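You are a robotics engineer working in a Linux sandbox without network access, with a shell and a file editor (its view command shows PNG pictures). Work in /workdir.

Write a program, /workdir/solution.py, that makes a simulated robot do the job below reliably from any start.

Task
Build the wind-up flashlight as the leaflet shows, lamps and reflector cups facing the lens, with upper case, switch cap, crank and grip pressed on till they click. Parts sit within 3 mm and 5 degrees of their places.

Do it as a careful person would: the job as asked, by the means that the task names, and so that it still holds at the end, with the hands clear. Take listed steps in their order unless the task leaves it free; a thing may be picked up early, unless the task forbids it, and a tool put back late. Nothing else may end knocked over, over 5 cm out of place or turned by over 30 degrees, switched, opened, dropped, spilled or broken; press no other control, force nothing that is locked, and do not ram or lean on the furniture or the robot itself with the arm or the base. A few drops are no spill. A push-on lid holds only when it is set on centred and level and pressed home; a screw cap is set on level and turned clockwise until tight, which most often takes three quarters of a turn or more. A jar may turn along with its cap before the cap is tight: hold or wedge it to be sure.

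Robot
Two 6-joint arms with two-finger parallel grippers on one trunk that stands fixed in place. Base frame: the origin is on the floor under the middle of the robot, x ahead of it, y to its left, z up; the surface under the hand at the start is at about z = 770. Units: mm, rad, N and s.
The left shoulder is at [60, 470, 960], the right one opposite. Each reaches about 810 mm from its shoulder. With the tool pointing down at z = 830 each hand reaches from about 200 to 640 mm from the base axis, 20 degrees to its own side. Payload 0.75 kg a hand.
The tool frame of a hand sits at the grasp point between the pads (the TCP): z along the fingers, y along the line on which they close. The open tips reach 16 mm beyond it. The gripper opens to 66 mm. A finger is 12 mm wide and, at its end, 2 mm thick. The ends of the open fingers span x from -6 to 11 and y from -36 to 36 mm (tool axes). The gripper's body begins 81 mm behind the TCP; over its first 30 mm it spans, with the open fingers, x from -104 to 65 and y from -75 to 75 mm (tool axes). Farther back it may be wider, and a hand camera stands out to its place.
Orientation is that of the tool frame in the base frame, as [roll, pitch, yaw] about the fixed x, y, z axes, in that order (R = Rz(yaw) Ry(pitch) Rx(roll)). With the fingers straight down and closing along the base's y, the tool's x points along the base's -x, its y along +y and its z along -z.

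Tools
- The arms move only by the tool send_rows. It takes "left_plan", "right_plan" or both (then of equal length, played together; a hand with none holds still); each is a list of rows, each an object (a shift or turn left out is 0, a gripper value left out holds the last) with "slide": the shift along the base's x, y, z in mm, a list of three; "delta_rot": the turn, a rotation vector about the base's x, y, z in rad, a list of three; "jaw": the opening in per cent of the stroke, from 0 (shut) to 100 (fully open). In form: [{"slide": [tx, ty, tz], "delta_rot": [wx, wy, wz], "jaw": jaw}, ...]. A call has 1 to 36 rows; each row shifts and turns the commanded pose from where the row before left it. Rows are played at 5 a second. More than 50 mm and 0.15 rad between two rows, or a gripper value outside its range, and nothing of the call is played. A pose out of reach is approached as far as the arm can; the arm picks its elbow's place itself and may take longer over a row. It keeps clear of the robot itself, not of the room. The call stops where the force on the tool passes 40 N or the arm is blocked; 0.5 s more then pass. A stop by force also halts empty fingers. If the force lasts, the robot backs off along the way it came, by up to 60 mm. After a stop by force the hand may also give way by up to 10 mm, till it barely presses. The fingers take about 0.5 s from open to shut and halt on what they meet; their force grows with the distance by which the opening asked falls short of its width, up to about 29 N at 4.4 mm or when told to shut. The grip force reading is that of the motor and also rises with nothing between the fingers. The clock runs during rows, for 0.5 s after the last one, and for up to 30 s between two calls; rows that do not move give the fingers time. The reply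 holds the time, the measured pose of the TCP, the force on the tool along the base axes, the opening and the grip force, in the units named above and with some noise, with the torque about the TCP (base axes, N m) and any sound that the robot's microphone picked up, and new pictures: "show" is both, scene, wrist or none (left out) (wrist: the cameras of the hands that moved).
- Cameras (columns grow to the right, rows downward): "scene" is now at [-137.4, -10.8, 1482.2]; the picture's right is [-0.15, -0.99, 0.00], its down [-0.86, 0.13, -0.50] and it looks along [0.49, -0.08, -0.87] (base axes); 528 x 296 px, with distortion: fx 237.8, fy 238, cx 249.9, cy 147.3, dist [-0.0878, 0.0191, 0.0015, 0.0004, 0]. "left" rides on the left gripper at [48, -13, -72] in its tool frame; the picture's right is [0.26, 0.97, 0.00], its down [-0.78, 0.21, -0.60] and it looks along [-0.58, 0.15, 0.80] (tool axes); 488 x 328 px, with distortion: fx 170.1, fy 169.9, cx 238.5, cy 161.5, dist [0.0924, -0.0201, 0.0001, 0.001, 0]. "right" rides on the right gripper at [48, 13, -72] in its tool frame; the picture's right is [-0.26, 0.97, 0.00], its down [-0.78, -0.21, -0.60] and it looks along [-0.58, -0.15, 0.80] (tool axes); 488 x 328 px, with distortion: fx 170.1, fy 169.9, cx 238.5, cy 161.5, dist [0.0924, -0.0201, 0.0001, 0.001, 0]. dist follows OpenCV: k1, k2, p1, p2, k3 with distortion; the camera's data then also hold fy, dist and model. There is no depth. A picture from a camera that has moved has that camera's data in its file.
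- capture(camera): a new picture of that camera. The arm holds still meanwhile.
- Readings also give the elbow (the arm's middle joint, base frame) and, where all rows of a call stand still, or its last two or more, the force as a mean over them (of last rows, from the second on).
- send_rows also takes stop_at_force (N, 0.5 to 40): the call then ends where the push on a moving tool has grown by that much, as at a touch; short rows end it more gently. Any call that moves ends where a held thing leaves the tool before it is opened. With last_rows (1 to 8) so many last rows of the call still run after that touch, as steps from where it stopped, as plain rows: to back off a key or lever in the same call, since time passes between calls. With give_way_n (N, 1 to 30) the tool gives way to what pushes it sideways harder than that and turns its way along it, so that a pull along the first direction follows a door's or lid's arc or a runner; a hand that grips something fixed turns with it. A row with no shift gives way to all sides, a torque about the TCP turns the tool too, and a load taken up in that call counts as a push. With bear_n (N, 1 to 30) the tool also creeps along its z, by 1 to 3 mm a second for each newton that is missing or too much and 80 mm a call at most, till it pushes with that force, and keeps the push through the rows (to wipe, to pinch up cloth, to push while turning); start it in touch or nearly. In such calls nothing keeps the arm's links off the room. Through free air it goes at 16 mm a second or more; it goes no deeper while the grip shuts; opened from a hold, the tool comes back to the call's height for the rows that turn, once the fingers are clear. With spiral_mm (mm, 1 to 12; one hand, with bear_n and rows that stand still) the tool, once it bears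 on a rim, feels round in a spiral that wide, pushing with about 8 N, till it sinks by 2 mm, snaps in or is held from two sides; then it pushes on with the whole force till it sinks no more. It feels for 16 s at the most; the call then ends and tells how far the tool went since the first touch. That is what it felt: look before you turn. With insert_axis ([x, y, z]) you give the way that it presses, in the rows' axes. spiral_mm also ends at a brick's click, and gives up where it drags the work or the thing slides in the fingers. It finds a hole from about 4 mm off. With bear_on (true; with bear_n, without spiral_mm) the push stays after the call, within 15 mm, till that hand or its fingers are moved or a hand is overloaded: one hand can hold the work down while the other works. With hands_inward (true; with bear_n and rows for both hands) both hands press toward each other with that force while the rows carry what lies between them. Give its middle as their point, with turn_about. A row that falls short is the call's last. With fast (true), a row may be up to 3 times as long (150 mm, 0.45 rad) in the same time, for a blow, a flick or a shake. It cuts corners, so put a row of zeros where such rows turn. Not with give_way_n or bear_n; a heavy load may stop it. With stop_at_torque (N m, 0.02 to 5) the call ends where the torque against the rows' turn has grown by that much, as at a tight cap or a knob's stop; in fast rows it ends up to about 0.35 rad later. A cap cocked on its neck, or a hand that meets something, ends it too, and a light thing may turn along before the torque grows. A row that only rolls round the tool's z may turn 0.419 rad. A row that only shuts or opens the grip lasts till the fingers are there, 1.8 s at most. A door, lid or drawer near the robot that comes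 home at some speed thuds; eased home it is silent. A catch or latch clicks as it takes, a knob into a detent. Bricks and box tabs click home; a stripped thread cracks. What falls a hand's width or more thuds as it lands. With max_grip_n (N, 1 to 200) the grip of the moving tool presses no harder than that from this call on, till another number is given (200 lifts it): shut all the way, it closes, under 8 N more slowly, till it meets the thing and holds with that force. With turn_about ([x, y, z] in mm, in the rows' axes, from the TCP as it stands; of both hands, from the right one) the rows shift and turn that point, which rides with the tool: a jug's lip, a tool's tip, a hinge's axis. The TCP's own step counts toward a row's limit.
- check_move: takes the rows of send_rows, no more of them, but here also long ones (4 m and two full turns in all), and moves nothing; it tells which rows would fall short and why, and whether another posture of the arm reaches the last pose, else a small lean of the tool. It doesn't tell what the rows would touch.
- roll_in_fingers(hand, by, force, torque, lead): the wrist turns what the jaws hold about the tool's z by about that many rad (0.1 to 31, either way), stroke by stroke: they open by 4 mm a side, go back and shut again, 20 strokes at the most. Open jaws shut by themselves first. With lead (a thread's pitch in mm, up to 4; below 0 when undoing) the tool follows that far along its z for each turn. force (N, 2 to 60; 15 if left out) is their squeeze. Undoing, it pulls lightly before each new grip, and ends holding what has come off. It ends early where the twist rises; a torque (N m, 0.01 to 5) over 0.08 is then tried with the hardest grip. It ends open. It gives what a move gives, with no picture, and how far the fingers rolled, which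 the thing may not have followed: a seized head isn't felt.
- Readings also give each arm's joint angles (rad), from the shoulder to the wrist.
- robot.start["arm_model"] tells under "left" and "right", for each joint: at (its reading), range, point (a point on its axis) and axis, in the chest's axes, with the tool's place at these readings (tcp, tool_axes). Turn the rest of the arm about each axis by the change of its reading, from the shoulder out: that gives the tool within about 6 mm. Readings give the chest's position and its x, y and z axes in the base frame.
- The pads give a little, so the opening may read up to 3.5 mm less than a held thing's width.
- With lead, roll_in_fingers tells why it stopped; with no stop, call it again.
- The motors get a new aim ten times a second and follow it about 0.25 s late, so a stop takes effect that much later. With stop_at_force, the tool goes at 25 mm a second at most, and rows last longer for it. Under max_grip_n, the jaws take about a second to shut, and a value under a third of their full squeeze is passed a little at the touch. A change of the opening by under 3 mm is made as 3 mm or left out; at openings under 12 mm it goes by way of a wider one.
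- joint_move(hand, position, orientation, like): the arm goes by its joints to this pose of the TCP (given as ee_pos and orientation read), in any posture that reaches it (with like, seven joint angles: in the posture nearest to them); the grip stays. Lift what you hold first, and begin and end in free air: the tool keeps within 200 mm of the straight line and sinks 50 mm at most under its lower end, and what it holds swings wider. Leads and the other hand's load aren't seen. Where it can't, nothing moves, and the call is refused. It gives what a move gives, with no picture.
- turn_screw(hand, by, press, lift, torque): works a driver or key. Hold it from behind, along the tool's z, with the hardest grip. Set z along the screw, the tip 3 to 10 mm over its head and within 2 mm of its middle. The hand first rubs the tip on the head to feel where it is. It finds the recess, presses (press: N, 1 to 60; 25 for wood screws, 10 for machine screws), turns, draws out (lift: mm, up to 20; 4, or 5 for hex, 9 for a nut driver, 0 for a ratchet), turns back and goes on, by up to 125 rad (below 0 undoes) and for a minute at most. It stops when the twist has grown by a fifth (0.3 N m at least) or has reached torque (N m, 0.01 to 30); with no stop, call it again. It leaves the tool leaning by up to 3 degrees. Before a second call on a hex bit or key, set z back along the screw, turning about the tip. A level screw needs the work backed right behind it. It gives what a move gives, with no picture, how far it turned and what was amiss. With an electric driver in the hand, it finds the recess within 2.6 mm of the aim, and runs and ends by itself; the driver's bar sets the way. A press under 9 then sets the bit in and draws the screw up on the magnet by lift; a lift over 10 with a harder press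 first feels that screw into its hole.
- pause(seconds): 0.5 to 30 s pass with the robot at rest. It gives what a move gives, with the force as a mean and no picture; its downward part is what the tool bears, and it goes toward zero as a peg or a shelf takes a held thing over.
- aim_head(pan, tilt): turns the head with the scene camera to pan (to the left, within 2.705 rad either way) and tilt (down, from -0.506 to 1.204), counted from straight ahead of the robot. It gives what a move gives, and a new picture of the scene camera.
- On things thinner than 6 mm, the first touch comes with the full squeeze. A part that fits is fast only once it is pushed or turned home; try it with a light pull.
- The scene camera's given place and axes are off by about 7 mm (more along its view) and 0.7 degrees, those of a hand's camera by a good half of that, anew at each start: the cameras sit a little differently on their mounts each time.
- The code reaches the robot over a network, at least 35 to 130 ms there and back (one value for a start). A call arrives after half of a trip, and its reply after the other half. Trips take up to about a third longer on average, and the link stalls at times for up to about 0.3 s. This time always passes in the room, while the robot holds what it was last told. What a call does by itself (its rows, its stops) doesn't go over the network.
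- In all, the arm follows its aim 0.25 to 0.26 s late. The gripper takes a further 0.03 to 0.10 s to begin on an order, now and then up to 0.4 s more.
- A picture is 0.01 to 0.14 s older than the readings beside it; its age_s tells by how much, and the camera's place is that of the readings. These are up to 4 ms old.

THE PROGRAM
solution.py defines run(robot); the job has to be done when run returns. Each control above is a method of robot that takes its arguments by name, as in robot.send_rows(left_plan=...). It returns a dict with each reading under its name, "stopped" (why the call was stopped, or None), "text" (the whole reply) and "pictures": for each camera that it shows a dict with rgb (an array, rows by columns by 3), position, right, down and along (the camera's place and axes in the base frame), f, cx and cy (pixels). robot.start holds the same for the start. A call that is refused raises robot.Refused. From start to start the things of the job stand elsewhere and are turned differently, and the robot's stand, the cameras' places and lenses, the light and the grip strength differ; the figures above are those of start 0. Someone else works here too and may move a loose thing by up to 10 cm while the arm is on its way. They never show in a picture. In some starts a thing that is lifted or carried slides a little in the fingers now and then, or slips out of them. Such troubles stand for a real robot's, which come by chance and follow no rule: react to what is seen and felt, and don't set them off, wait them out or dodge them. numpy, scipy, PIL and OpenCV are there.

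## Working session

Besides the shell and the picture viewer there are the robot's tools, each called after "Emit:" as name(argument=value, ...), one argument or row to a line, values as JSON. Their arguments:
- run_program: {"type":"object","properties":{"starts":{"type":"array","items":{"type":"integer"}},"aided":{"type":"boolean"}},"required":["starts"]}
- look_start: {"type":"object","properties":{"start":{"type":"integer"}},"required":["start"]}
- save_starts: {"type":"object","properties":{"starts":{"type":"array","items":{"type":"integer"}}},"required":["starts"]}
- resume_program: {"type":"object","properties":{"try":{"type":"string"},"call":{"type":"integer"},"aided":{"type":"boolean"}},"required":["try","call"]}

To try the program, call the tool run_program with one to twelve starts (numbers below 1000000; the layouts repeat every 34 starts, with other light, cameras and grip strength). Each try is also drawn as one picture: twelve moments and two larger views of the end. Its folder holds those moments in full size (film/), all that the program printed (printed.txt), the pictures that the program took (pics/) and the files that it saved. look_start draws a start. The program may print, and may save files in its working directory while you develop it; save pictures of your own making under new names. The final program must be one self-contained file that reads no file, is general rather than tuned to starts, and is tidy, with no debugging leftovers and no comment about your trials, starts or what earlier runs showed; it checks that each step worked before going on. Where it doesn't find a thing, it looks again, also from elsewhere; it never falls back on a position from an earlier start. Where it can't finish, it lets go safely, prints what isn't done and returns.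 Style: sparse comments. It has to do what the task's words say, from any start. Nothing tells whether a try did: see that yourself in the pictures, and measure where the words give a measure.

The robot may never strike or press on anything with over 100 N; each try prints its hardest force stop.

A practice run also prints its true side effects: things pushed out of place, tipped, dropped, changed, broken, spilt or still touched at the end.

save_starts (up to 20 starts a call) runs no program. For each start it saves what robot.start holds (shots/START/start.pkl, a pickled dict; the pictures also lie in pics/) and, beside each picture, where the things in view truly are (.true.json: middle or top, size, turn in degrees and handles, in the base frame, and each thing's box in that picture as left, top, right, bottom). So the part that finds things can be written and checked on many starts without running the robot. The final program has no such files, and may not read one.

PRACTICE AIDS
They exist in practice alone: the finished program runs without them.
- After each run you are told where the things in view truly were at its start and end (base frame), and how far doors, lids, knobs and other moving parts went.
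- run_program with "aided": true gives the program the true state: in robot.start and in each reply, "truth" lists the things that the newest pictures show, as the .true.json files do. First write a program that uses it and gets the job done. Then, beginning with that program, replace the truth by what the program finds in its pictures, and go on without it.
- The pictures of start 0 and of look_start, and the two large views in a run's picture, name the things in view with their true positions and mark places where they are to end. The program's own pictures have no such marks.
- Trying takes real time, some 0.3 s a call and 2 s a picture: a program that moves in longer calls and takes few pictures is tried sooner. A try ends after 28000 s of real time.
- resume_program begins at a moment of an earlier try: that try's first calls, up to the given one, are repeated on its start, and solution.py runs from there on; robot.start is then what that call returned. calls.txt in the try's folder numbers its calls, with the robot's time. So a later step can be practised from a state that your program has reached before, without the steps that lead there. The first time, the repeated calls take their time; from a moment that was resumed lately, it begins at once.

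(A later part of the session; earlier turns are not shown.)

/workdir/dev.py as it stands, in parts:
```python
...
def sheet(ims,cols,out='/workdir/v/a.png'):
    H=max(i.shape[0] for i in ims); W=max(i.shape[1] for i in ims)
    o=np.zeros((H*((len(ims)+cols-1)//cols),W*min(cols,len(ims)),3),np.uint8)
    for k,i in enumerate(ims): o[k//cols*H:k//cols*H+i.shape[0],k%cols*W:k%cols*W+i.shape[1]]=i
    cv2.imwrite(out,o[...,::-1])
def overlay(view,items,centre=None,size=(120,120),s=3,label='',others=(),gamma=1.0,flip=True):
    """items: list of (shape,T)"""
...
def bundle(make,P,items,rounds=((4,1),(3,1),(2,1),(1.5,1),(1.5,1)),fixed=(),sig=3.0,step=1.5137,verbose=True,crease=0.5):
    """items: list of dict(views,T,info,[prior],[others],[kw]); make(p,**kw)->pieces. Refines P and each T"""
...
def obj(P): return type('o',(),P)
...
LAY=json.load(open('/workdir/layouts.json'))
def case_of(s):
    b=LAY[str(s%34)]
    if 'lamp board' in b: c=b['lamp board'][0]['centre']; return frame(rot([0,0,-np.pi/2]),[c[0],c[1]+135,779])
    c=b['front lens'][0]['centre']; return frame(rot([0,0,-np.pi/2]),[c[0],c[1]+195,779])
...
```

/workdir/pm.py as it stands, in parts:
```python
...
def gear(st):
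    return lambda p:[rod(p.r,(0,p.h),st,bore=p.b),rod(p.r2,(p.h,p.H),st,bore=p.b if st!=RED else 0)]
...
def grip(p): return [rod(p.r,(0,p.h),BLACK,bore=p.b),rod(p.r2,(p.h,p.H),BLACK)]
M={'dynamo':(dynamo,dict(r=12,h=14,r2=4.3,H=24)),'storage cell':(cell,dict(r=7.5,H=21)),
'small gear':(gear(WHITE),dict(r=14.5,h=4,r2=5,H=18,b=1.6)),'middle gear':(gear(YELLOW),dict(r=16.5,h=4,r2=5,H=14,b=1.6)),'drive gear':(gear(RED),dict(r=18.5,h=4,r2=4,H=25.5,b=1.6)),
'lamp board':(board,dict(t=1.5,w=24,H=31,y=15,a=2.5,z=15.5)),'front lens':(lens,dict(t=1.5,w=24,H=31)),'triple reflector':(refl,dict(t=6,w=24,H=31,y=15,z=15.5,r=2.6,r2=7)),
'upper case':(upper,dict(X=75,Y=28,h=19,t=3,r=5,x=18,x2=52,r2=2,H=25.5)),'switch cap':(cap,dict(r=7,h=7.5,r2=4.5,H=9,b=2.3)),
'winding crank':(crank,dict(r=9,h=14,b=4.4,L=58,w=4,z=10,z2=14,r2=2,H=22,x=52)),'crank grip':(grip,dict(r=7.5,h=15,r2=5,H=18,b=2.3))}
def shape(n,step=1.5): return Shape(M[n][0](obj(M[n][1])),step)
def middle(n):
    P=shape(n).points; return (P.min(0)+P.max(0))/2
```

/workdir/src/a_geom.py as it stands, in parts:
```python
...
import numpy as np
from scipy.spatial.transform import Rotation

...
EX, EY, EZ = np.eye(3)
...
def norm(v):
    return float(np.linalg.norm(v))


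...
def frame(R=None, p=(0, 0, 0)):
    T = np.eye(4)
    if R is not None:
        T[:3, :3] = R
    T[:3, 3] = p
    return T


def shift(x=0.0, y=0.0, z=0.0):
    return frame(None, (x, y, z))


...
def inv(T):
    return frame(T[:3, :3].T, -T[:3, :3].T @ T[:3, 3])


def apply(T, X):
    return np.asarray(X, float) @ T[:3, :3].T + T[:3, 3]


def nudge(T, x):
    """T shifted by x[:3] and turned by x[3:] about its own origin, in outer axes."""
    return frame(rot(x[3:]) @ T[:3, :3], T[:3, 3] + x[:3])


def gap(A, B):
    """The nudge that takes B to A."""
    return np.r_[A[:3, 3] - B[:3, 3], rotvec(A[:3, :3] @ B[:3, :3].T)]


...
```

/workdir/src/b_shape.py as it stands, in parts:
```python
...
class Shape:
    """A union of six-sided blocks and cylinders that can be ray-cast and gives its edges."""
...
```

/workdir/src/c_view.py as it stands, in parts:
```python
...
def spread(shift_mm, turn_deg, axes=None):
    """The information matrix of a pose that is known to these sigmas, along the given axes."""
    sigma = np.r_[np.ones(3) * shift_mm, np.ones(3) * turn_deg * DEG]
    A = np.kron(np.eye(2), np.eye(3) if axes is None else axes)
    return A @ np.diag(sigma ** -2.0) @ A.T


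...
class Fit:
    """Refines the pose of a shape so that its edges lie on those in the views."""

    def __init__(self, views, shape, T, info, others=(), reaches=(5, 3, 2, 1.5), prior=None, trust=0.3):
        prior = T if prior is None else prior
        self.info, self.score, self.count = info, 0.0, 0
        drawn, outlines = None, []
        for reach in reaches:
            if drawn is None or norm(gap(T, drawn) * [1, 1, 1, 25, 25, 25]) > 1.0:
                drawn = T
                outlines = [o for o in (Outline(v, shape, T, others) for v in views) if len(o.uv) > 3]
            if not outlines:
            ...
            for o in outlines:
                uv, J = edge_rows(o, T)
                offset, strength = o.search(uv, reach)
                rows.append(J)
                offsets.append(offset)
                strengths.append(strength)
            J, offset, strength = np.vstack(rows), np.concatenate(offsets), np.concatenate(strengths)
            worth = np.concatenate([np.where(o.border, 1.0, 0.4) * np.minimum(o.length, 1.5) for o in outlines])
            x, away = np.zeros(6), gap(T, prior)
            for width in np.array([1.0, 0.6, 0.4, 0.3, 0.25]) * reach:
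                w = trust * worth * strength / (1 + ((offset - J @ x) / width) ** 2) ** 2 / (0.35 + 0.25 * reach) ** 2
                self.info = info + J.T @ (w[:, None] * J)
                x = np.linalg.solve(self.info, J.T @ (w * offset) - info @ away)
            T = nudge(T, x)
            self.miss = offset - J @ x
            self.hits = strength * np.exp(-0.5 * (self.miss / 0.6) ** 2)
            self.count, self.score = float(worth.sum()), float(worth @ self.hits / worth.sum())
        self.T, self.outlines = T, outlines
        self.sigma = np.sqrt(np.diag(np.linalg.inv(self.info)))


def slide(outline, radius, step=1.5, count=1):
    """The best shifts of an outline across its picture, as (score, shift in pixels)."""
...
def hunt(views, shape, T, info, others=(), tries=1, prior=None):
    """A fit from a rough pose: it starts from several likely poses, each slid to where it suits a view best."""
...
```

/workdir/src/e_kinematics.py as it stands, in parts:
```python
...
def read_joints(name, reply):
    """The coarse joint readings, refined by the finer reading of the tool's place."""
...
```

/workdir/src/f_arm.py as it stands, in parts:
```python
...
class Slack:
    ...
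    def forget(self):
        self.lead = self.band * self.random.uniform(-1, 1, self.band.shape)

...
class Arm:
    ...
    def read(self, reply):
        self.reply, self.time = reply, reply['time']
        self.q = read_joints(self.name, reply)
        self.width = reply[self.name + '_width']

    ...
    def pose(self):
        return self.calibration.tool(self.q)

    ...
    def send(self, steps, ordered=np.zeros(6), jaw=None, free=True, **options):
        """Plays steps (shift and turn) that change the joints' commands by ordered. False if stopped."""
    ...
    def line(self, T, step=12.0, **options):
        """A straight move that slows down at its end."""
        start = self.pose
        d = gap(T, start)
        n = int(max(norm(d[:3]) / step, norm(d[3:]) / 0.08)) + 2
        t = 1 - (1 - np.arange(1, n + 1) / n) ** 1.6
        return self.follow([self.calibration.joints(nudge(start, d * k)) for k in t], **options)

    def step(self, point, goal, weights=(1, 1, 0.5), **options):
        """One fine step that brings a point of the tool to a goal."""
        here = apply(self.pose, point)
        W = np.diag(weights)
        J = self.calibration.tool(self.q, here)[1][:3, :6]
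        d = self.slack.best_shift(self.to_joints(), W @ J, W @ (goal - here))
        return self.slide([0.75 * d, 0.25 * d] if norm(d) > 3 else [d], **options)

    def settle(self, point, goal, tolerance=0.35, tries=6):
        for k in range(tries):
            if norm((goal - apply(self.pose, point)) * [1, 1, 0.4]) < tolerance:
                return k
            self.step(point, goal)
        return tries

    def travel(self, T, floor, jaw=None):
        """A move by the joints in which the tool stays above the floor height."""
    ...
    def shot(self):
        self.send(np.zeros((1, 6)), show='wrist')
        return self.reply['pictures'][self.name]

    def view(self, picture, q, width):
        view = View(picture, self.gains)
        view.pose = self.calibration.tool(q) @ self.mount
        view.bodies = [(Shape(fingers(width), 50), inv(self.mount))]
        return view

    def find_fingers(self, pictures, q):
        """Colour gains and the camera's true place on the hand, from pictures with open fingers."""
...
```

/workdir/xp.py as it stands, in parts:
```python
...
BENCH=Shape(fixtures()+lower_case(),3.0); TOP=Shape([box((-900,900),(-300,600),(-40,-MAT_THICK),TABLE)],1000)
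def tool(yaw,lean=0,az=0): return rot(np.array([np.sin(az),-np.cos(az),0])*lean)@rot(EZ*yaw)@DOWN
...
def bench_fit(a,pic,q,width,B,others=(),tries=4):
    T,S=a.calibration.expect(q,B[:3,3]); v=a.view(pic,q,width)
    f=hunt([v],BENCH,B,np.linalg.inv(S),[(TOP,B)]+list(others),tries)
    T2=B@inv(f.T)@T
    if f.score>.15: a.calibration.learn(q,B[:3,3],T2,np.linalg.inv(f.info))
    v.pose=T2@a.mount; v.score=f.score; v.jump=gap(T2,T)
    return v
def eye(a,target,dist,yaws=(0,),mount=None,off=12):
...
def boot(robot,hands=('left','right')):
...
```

```bash
cd /workdir; cat > calib_parts.py <<'E'
from xp import *
import pm
L=pickle.load(open('runs/006_start0/log.pkl','rb')); B=case_of(0); lay=LAY['0']
class R: start={**L[0]['r']}
A={h:Arm(R,h) for h in('left','right')}
for h,a in A.items():
    E=[e for e in L if h in e['r'].get('pictures',{}) and e['h']==h]; a.width=65.9
    a.find_fingers([e['r']['pictures'][h] for e in E],[read_joints(h,e['r']) for e in E]); a.calibration.doubt[18:21,18:21]=np.eye(3)*.3
    C=[e for e in E if e['tag']=='lower case']+[e for e in E if e['tag'] in('upper case','lamp board','front lens')]
    print(h,['%.2f'%bench_fit(a,e['r']['pictures'][h],read_joints(h,e['r']),65.9,B,tries=40 if k<3 else 8).score for k,e in enumerate(C)])
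    a.calibration.error[6:12]=0
ims=[]; OUT={}
for n,(mk,P) in pm.M.items():
    E=[e for e in L if e['tag']==n and e['r'].get('pictures')]
    V=[A[e['h']].view(e['r']['pictures'][e['h']],read_joints(e['h'],e['r']),65.9) for e in E]
    t=min(lay[n],key=lambda t:norm(np.array(t['centre'])-E[0]['p'])); sh=pm.shape(n); y=rot(EZ*t['yaw']*DEG); others=[(BENCH,B),(TOP,B)]
    Rs=[y] if t['tilt']<3 else [rot(EZ*a*np.pi/2)@y@rot(ax*t['tilt']*DEG) for a in range(4) for ax in(EX,EY,-EX,-EY)]
    f=max((hunt(V,sh,frame(R_,t['centre'])@shift(*-pm.middle(n)),spread(2,6 if t['tilt']>3 else 2),others) for R_ in Rs),key=lambda f:f.score)
    print(n,len(V),'%.2f'%f.score,apply(f.T,pm.middle(n))-t['centre'],f.T[:3,2])
    items=[dict(views=[v],T=f.T,info=spread(.5,1.),others=others) for v in V]
    fixed={'dynamo':['H'],'storage cell':[],'small gear':['H'],'middle gear':['H'],'drive gear':['H'],'lamp board':['H'],'front lens':['H'],'triple reflector':['t','r2'],'upper case':['t'],'switch cap':['H','b'],'winding crank':[],'crank grip':[]}[n]
    OUT[n]=bundle(mk,P,items,rounds=((3,1),(2,1),(1.5,1),(1.5,1)),fixed=fixed,sig=1.5,step=1.0137)
    sh=Shape(mk(obj(OUT[n])),1.5)
    for it in items[1:3]:
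        w=220 if n=='upper case' else 120 if n in('winding crank','lamp board','front lens','triple reflector') else 64
        ims.append(overlay(it['views'][0],[(sh,it['T'])],None,(w,w),300/w,n,others))
sheet(ims,6)
E
OMP_NUM_THREADS=1 python calib_parts.py
```

```text
left ['0.41', '0.40', '0.47', '0.46', '0.40', '0.51', '0.38', '0.43', '0.39', '0.41', '0.35', '0.42', '0.45', '0.44', '0.45', '0.38', '0.40', '0.43', '0.34', '0.42', '0.35', '0.54', '0.35']
right ['0.40', '0.36', '0.33', '0.45', '0.33', '0.30', '0.45', '0.34', '0.37', '0.23', '0.28', '0.34', '0.30', '0.33', '0.25']
dynamo 3 0.36 [ 0.89  3.52 -1.65] [0.01 0.02 1.  ]
r=12.02(0.06), h=12.46(0.36), r2=4.27(0.06)
score [0.53 0.59 0.42] rms 0.22060796162683527
storage cell 3 0.41 [ 1.01  1.8  -1.46] [0.   0.01 1.  ]
r=7.53(0.07), H=20.93(0.74)
score [0.68 0.43 0.4 ] rms 0.12942445054886045
small gear 3 0.17 [ 1.76 -1.9  -0.47] [ 0. -0.  1.]
r=16.34(0.07), h=2.31(0.39), r2=5.93(0.09), b=1.57(0.11)
score [0.43 0.57 0.52] rms 0.18912751310888534
middle gear 3 0.15 [-0.08  0.72 -0.71] [-0.1   0.28  0.95]
r=18.23(0.08), h=2.50(0.31), r2=5.46(0.11), b=2.85(0.22)
score [0.32 0.29 0.24] rms 0.23224287861169354
drive gear 3 0.13 [0.13 2.96 0.66] [-0.  0.  1.]
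r=19.75(0.09), h=3.34(0.47), r2=4.64(0.06), b=1.60(1.50)
score [0.35 0.4  0.38] rms 0.18410921644573028
lamp board 5 0.28 [ 0.17 -0.54  0.41] [-0.01 -0.    1.  ]
t=1.47(0.03), w=23.70(0.11), y=15.16(0.17), a=3.46(0.12), z=15.22(0.44)
score [0.33 0.36 0.22 0.31 0.24] rms 0.14756190899962224
front lens 5 0.51 [-0.16 -0.44  0.49] [-0.01  0.    1.  ]
t=1.48(0.02), w=23.90(0.09)
score [0.54 0.6  0.49 0.6  0.32] rms 0.12400533171196229
triple reflector 3 0.47 [-0.26 -1.26  0.48] [0.99 0.17 0.02]
w=23.90(0.07), H=30.91(0.10), y=14.85(0.06), z=15.42(0.07), r=2.88(0.03)
score [0.68 0.67 0.61] rms 0.13039338594723807
upper case 5 0.49 [-0.03  2.87  0.03] [ 0. -0.  1.]
X=74.96(0.27), Y=27.96(0.11), h=19.31(0.48), r=6.25(0.03), x=17.92(0.11), x2=51.67(0.23), r2=1.96(0.06), H=25.50(0.58)
score [0.78 0.66 0.59 0.84 0.77] rms 0.13397234406122474
switch cap 5 0.41 [-0.55  2.5   2.22] [-0.  0.  1.]
r=6.70(0.08), h=7.96(0.50), r2=6.93(0.03)
score [0.64 0.71 0.52 0.63 0.62] rms 0.13008423021370646
winding crank 5 0.27 [-0.84  2.72  2.31] [ 0.98 -0.21  0.01]
r=8.69(0.05), h=14.54(0.08), b=7.65(0.65), L=57.42(0.16), w=4.34(0.16), z=7.64(0.08), z2=13.47(0.09), r2=1.92(0.07), H=21.90(0.17), x=52.59(0.15)
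score [0.4  0.55 0.41 0.36 0.36] rms 0.1680180767223128
crank grip 5 0.28 [-0.82  1.8   0.66] [ 0.82 -0.56  0.03]
r=7.17(0.04), h=15.74(0.23), r2=5.83(0.23), H=18.15(0.14), b=2.32(1.49)
score [0.49 0.33 0.45 0.32 0.32] rms 0.170147923311674
```

View /workdir/v/a.png

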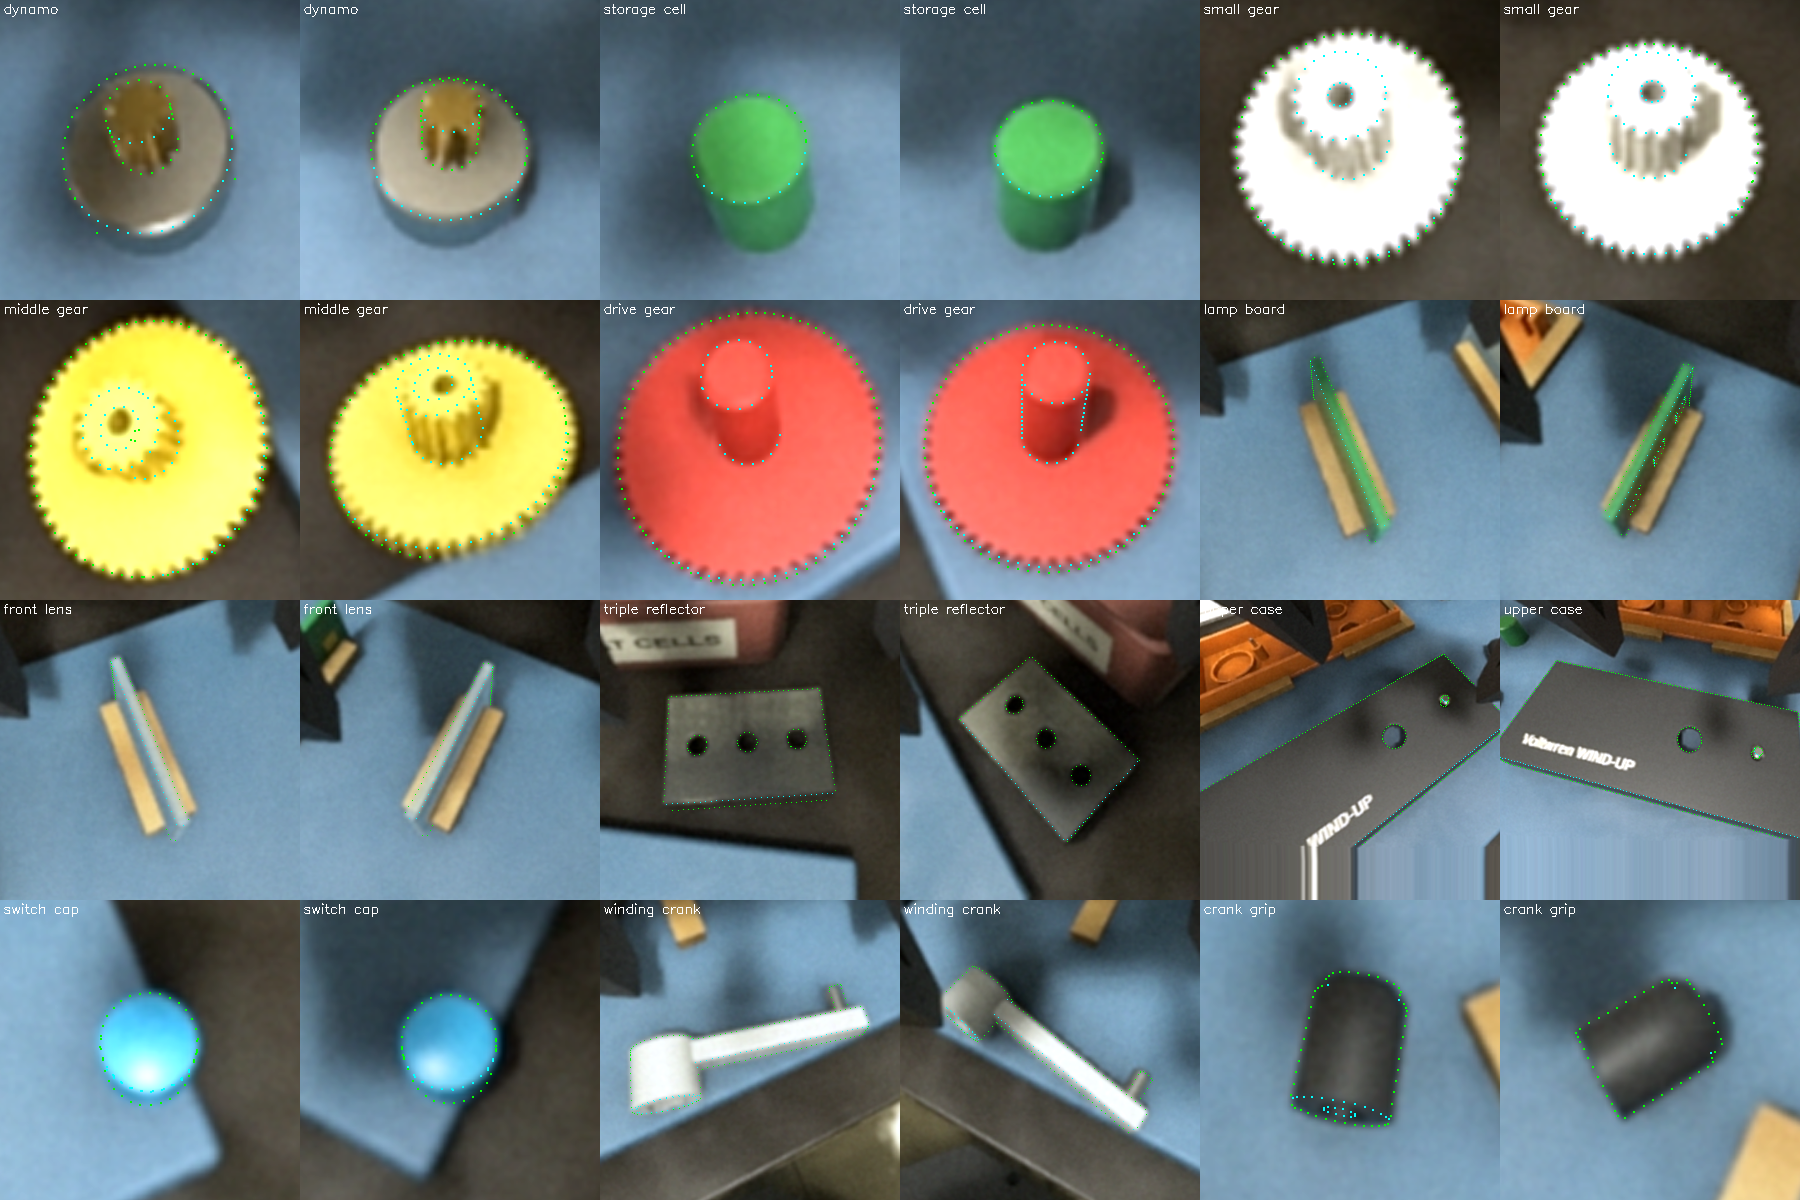

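```bash
cd /workdir; python - <<'E'
s=open('src/c_view.py').read()
i=s.index("            x, away = np.zeros(6), gap(T, prior)"); j=s.index("            self.miss = offset")
s=s[:i]+'''            J = np.c_[J, np.concatenate([o.border for o in outlines])]
            known = block_diag(info, bloom ** -2.0)
            x, away = np.zeros(7), np.r_[gap(T, prior), 0]
            for width in np.array([1.0, 0.6, 0.4, 0.3, 0.25]) * reach:
                w = trust * worth * strength / (1 + ((offset - J @ x) / width) ** 2) ** 2 / (0.35 + 0.25 * reach) ** 2
                H = known + J.T @ (w[:, None] * J)
                x = np.linalg.solve(H, J.T @ (w * offset) - known @ away)
            self.info, self.bloom = H[:6, :6] - np.outer(H[6, :6], H[6, :6]) / H[6, 6], x[6]
            T = nudge(T, x[:6])
'''+s[j:]
s=s.replace("prior=None, trust=0.3):","prior=None, trust=0.3, bloom=0.4):")
s=s.replace('"""Refines the pose of a shape so that its edges lie on those in the views."""','"""Refines the pose of a shape so that its edges lie on those in the views, where bright things bloom a little."""')
open('src/c_view.py','w').write(s)
s=open('src/a_geom.py').read()
s=s.replace("from scipy.spatial","from scipy.linalg import block_diag\nfrom scipy.spatial")
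open('src/a_geom.py','w').write(s)
s=open('pm.py').read()
i=s.index("M={'dynamo'"); j=s.index('def shape(')
s=s[:i]+'''M={'dynamo':(dynamo,dict(r=12,h=13,r2=4.3,H=24)),'storage cell':(cell,dict(r=7.5,H=21)),
'small gear':(gear(WHITE),dict(r=15.8,h=3.3,r2=5.8,H=18,b=1.6)),'middle gear':(gear(YELLOW),dict(r=17.8,h=3.3,r2=5.8,H=14,b=1.6)),'drive gear':(gear(RED),dict(r=19.6,h=3.3,r2=4.5,H=25.5,b=1.6)),
'lamp board':(board,dict(t=1.5,w=24,H=31,y=15,a=3.3,z=15.5)),'front lens':(lens,dict(t=1.5,w=24,H=31)),'triple reflector':(refl,dict(t=6,w=24,H=31,y=15,z=15.5,r=2.9,r2=7)),
'upper case':(upper,dict(X=75,Y=28,h=19.2,t=3,r=6.25,x=18,x2=52,r2=2,H=25.5)),'switch cap':(cap,dict(r=7,h=8.5,r2=6.9,H=9,b=2.3)),
'winding crank':(crank,dict(r=8.8,h=14.4,b=4.9,L=57.6,w=4.3,z=7.8,z2=13.4,r2=2,H=22,x=52.5)),'crank grip':(grip,dict(r=7.3,h=15.7,r2=5.8,H=18,b=2.3))}
'''+s[j:]
open('pm.py','w').write(s)
E
cat >> xp.py <<'E'
import pm
SEAT={'dynamo':(-52,0,3.2),'storage cell':(34.1,15.2,3.2),'cell2':(34.1,-15.2,3.2),'small gear':(-32,0,17.1),'middle gear':(-8,0,21.8),'drive gear':(18.1,0,26.3),
'lamp board':(50.3,0,3.2),'triple reflector':(60.8,0,3.2),'front lens':(71.25,0,3.2),'upper case':(0,0,19.4),'switch cap':(52,0,39),'winding crank':(18.1,0,39.5),'crank grip':(-34.4,0,53.2)}
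IMS=[]
def snap(v,items,label,w=130):
    IMS.append(overlay(v,items,None,(w,w),300/w,label)); sheet(IMS[-30:],6,'ov.png')
def look(a):
    p=a.shot(); return a.view(p,a.q,a.width),p
def say(a,tag):
    r=a.reply; t=r['text']; extra=[l for l in t.split('\n') if not l.startswith(('left_','right_','time','chest','head','truth'))]
    print(tag,'w %.1f'%a.width,'F',r[a.name+'_contact_force'],r['stopped'],' | '.join(extra)[:300])
def pick(a,B,name,T0,G,opening,others,info=None,**kw):
    """G: tool pose in the part frame"""
    sh=pm.shape(name); info=spread([3,3,1],1.5) if info is None else info; T=T0; V=[]
    a.travel(shift(z=60)@T@G,860,jaw=opening)
    for z in(35,12):
        a.line(shift(z=z)@T@G); v,_=look(a); V.append(v); f=hunt(V,sh,T,info,others,prior=T0); T=f.T
    snap(v,[(sh,T)],name+' %.2f'%f.score); print(name,'seen at',gap(T,T0)*U,'%.2f'%f.score)
    O=np.zeros(3); p=(T@G)[:3,3]
    for z in(6,3,0): a.step(O,p+EZ*z)
    a.settle(O,p,.5); H=inv(a.pose)@T; a.grip(0,free=False,**kw); say(a,'shut')
    H[1,3]-=apply(H,apply(G,[0,0,12])*0+np.array([0,0,0]))[1]*0
    a.line(shift(z=50)@a.pose); return H
def inhand(a,B,name,H,others,info=None):
    sh=pm.shape(name); p=a.shot(); v=bench_fit(a,p,a.q,a.width,B,[(sh,a.pose@H)]+others[2:]); T=v.pose@inv(a.mount)
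    f=hunt([v],sh,T@H,spread([1,1,.5],1.5) if info is None else info,others); H2=inv(T)@f.T
    print('  in hand',gap(f.T,T@H)*U,'%.2f'%f.score,'sig',f.sigma[:3],'bench %.2f'%v.score,v.jump[:3]); snap(v,[(sh,f.T),(BENCH,B)],name+' %.2f'%f.score); return H2
E
cat > solution.py <<'E'
import sys; sys.path.insert(0,'/workdir')
from xp import *
def run(robot):
    A,B=boot(robot,('left',)); a=A['left']; others=[(BENCH,B),(TOP,B)]
    for name,hz in(('small gear',8),):
        t=robot.layout[name][0]; T0=shift(*t['centre'][:2],t['foot_top_z'][0]); G=frame(tool(0),[0,0,hz+16-2])
        H=pick(a,B,name,T0,G,30,others)
        S=B@shift(*SEAT[name]); S=shift(*S[:3,3]); pt=H[:3,3]
        a.travel(shift(z=45)@S@inv(H),870); H=inhand(a,B,name,H,others)
        for off in([0,0],[0,0],[.8,0],[0,.8],[-.8,0],[0,-.8],[1.6,0],[0,-1.6]):
            a.line(shift(z=12)@S@inv(H)); H=inhand(a,B,name,H,others); pt=H[:3,3]; g=S[:3,3]+[*off,0]
            a.settle(pt,g+EZ*9.5); out=[]
            for z in(8,6.5,5,3.5):
                a.step(pt,g+EZ*z,free=z>7); out.append((apply(a.pose,pt)-S[:3,3]).round(1).tolist())
            print(off,out); say(a,'')
            if out[-1][2]>5.5:
                t0=a.time; a.send(np.zeros((2,6)),free=False,bear_n=4,spiral_mm=3,insert_axis=[0,0,-1]); a.slack.forget(); say(a,'spiral'); print('   ->',apply(a.pose,pt)-S[:3,3],a.time-t0)
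            a.slide([EZ*8]*3,free=False); a.slack.forget(); a.line(shift(z=25)@S@inv(H))
E
```

```text
(no output)
```

Emit:
run_program(
  starts=[0],
  aided=true,
)

```text
start 0: the program ran to its end; ended at 165 s after 121 calls; force stops 0; side effects: wt gear is still touched; picture: runs/017_start0/film.png
truly, at the start (base frame, mm): dynamo middle [303.0, 185.0, 791.0], turned 111.0 degrees; storage cell middle [359.0, 199.0, 789.0], turned 135.0 degrees; storage cell middle [383.0, 251.0, 789.0], turned -106.0 degrees; small gear middle [444.0, 388.0, 779.0], turned -43.0 degrees; middle gear middle [345.0, 366.0, 781.0], turned 5.0 degrees; drive gear middle [274.0, 279.0, 792.0], turned -115.0 degrees; lamp board middle [420.0, -65.0, 794.0], turned -90.0 degrees; triple reflector middle [496.0, -178.0, 776.0], turned 14.0 degrees; front lens middle [420.0, -125.0, 794.0], turned -90.0 degrees; upper case middle [310.0, 70.0, 792.0], turned -90.0 degrees; switch cap middle [267.0, -205.0, 783.0], turned -155.0 degrees; winding crank middle [259.0, -77.0, 786.0], turned 79.0 degrees; crank grip middle [323.0, -48.0, 786.0], turned 54.0 degrees; dead battery middle [298.0, 480.0, 798.0], turned 147.0 degrees; new white battery middle [262.0, 480.0, 798.0], turned 147.0 degrees; flashlight leaflet middle [602.0, 180.0, 903.0], turned -91.0 degrees
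truly, at the end (base frame, mm): dynamo middle [303.0, 185.0, 791.0], turned 111.0 degrees; storage cell middle [359.0, 199.0, 789.0], turned 135.0 degrees; storage cell middle [383.0, 251.0, 789.0], turned -106.0 degrees; small gear middle [421.0, 101.0, 840.0], turned -41.0 degrees; middle gear middle [345.0, 366.0, 781.0], turned 5.0 degrees; drive gear middle [274.0, 279.0, 792.0], turned -115.0 degrees; lamp board middle [420.0, -65.0, 794.0], turned -90.0 degrees; triple reflector middle [496.0, -178.0, 776.0], turned 14.0 degrees; front lens middle [420.0, -125.0, 794.0], turned -90.0 degrees; upper case middle [310.0, 70.0, 792.0], turned -90.0 degrees; switch cap middle [267.0, -205.0, 783.0], turned -155.0 degrees; winding crank middle [259.0, -77.0, 786.0], turned 79.0 degrees; lower case middle [420.0, 70.0, 796.0], turned -90.0 degrees; assembly board middle [360.0, 70.0, 779.0], turned -90.0 degrees; flashlight leaflet middle [602.0, 180.0, 903.0], turned -91.0 degrees; flat battery box middle [558.0, -135.0, 791.0], turned -81.0 degrees
z of: [3.665, -2.269]
  in hand [ 0.15 -0.02 -0.    0.14 -0.22  0.  ] 0.35 sig [0.37 0.32 0.47] bench 0.37 [-0.29 -0.14 -0.23]
[-0.8, 0] [[-1.2, 0.1, 8.6], [-0.3, -0.2, 7.4], [-0.8, 0.5, 5.0], [-0.6, 0.3, 3.9]]
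 w 9.4 F [-1.9, 1.7, 1.0] None left joints allow a turn about the tool's z of: [3.665, -2.269]
  in hand [-0.    0.03 -0.02  0.11 -0.12  0.  ] 0.34 sig [0.39 0.27 0.48] bench 0.40 [ 0.22 -0.11  0.02]
[0, -0.8] [[0.1, -1.0, 8.5], [0.4, -1.3, 8.4], [1.0, -1.8, 8.4], [1.1, -2.1, 8.4]]
 w 9.4 F [-7.0, 6.3, 10.5] None left joints allow a turn about the tool's z of: [3.665, -2.269]
spiral w 9.4 F [-4.3, 3.2, 0.5] stopped in row 2 (left hand): it sank and bears again, or is held from two sides; the commanded pose is now the measured one left joints allow a turn about the tool's z of: [3.665, -2.269] | the left tool went since the first touch: [0.4, 2.2, -7.9] | stopped in row 2 (left hand): it sank and bears again, or is held from two sides; the commanded pose is now the measured one
   -> [ 1.2  -0.09  0.46] 8.100000000000009
  in hand [-0.1  -0.14 -0.02  0.14 -0.08 -0.  ] 0.33 sig [0.41 0.3  0.48] bench 0.41 [0.16 0.18 0.09]
[1.6, 0] [[2.4, -0.6, 8.6], [2.7, -0.6, 8.5], [2.6, -0.6, 8.5], [2.7, -0.7, 8.6]]
 w 9.4 F [-4.8, 3.9, 6.7] None left joints allow a turn about the tool's z of: [3.665, -2.269]
spiral w 9.4 F [-2.8, 3.2, 1.2] stopped in row 2 (left hand): it sank and bears again, or is held from two sides; the commanded pose is now the measured one left joints allow a turn about the tool's z of: [3.665, -2.269] | the left tool went since the first touch: [-3.6, 1.1, -7.9] | stopped in row 2 (left hand): it sank and bears again, or is held from two sides; the commanded pose is now the measured one
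   -> [-1.02  0.53  0.73] 7.0
  in hand [-0.01  0.02 -0.02  0.11 -0.16  0.  ] 0.29 sig [0.41 0.33 0.48] bench 0.39 [-0.49 -0.02 -0.35]
[0, -1.6] [[0.0, -1.5, 8.0], [0.2, -1.8, 8.0], [0.9, -2.4, 8.1], [1.1, -2.7, 8.1]]
 w 9.4 F [3.5, -1.5, 12.2] None left joints allow a turn about the tool's z of: [3.665, -2.269]
spiral w 9.4 F [-3.5, 3.2, -0.2] stopped in row 2 (left hand): it sank and bears again, or is held from two sides; the commanded pose is now the measured one left joints allow a turn about the tool's z of: [3.665, -2.269] | the left tool went since the first touch: [0.2, 1.8, -8.1] | stopped in row 2 (left hand): it sank and bears again, or is held from two sides; the commanded pose is now the measured one
   -> [ 1.3  -1.12  0.01] 7.400000000000006
```

```bash
cd /workdir; ls; wc -l src/*.py xp.py pm.py dev.py t14.py
```

```text
__pycache__
bench.pkl
boot.py
calib_bench.py
calib_bench2.py
calib_case.py
calib_finger.py
calib_parts.py
case_cal.pkl
crops.py
dev.py
findcase.py
kin.py
kinfit.py
layouts.json
lib0.py
mont.py
pics
pm.py
runs
shots
solution.py
src
start0
t1.py
t10.py
t11.py
t12.py
t13.py
t14.py
t15.py
t16.py
t2.py
t3.py
t4.py
t5.py
t6.py
t7.py
t8.py
t8b.py
t9.py
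tab.py
up.py
v
xp.py
   81 src/a_geom.py
  119 src/b_shape.py
  277 src/c_view.py
   37 src/d_models.py
  111 src/e_kinematics.py
  161 src/f_arm.py
   74 xp.py
   22 pm.py
   93 dev.py
   40 t14.py
 1015 total
```

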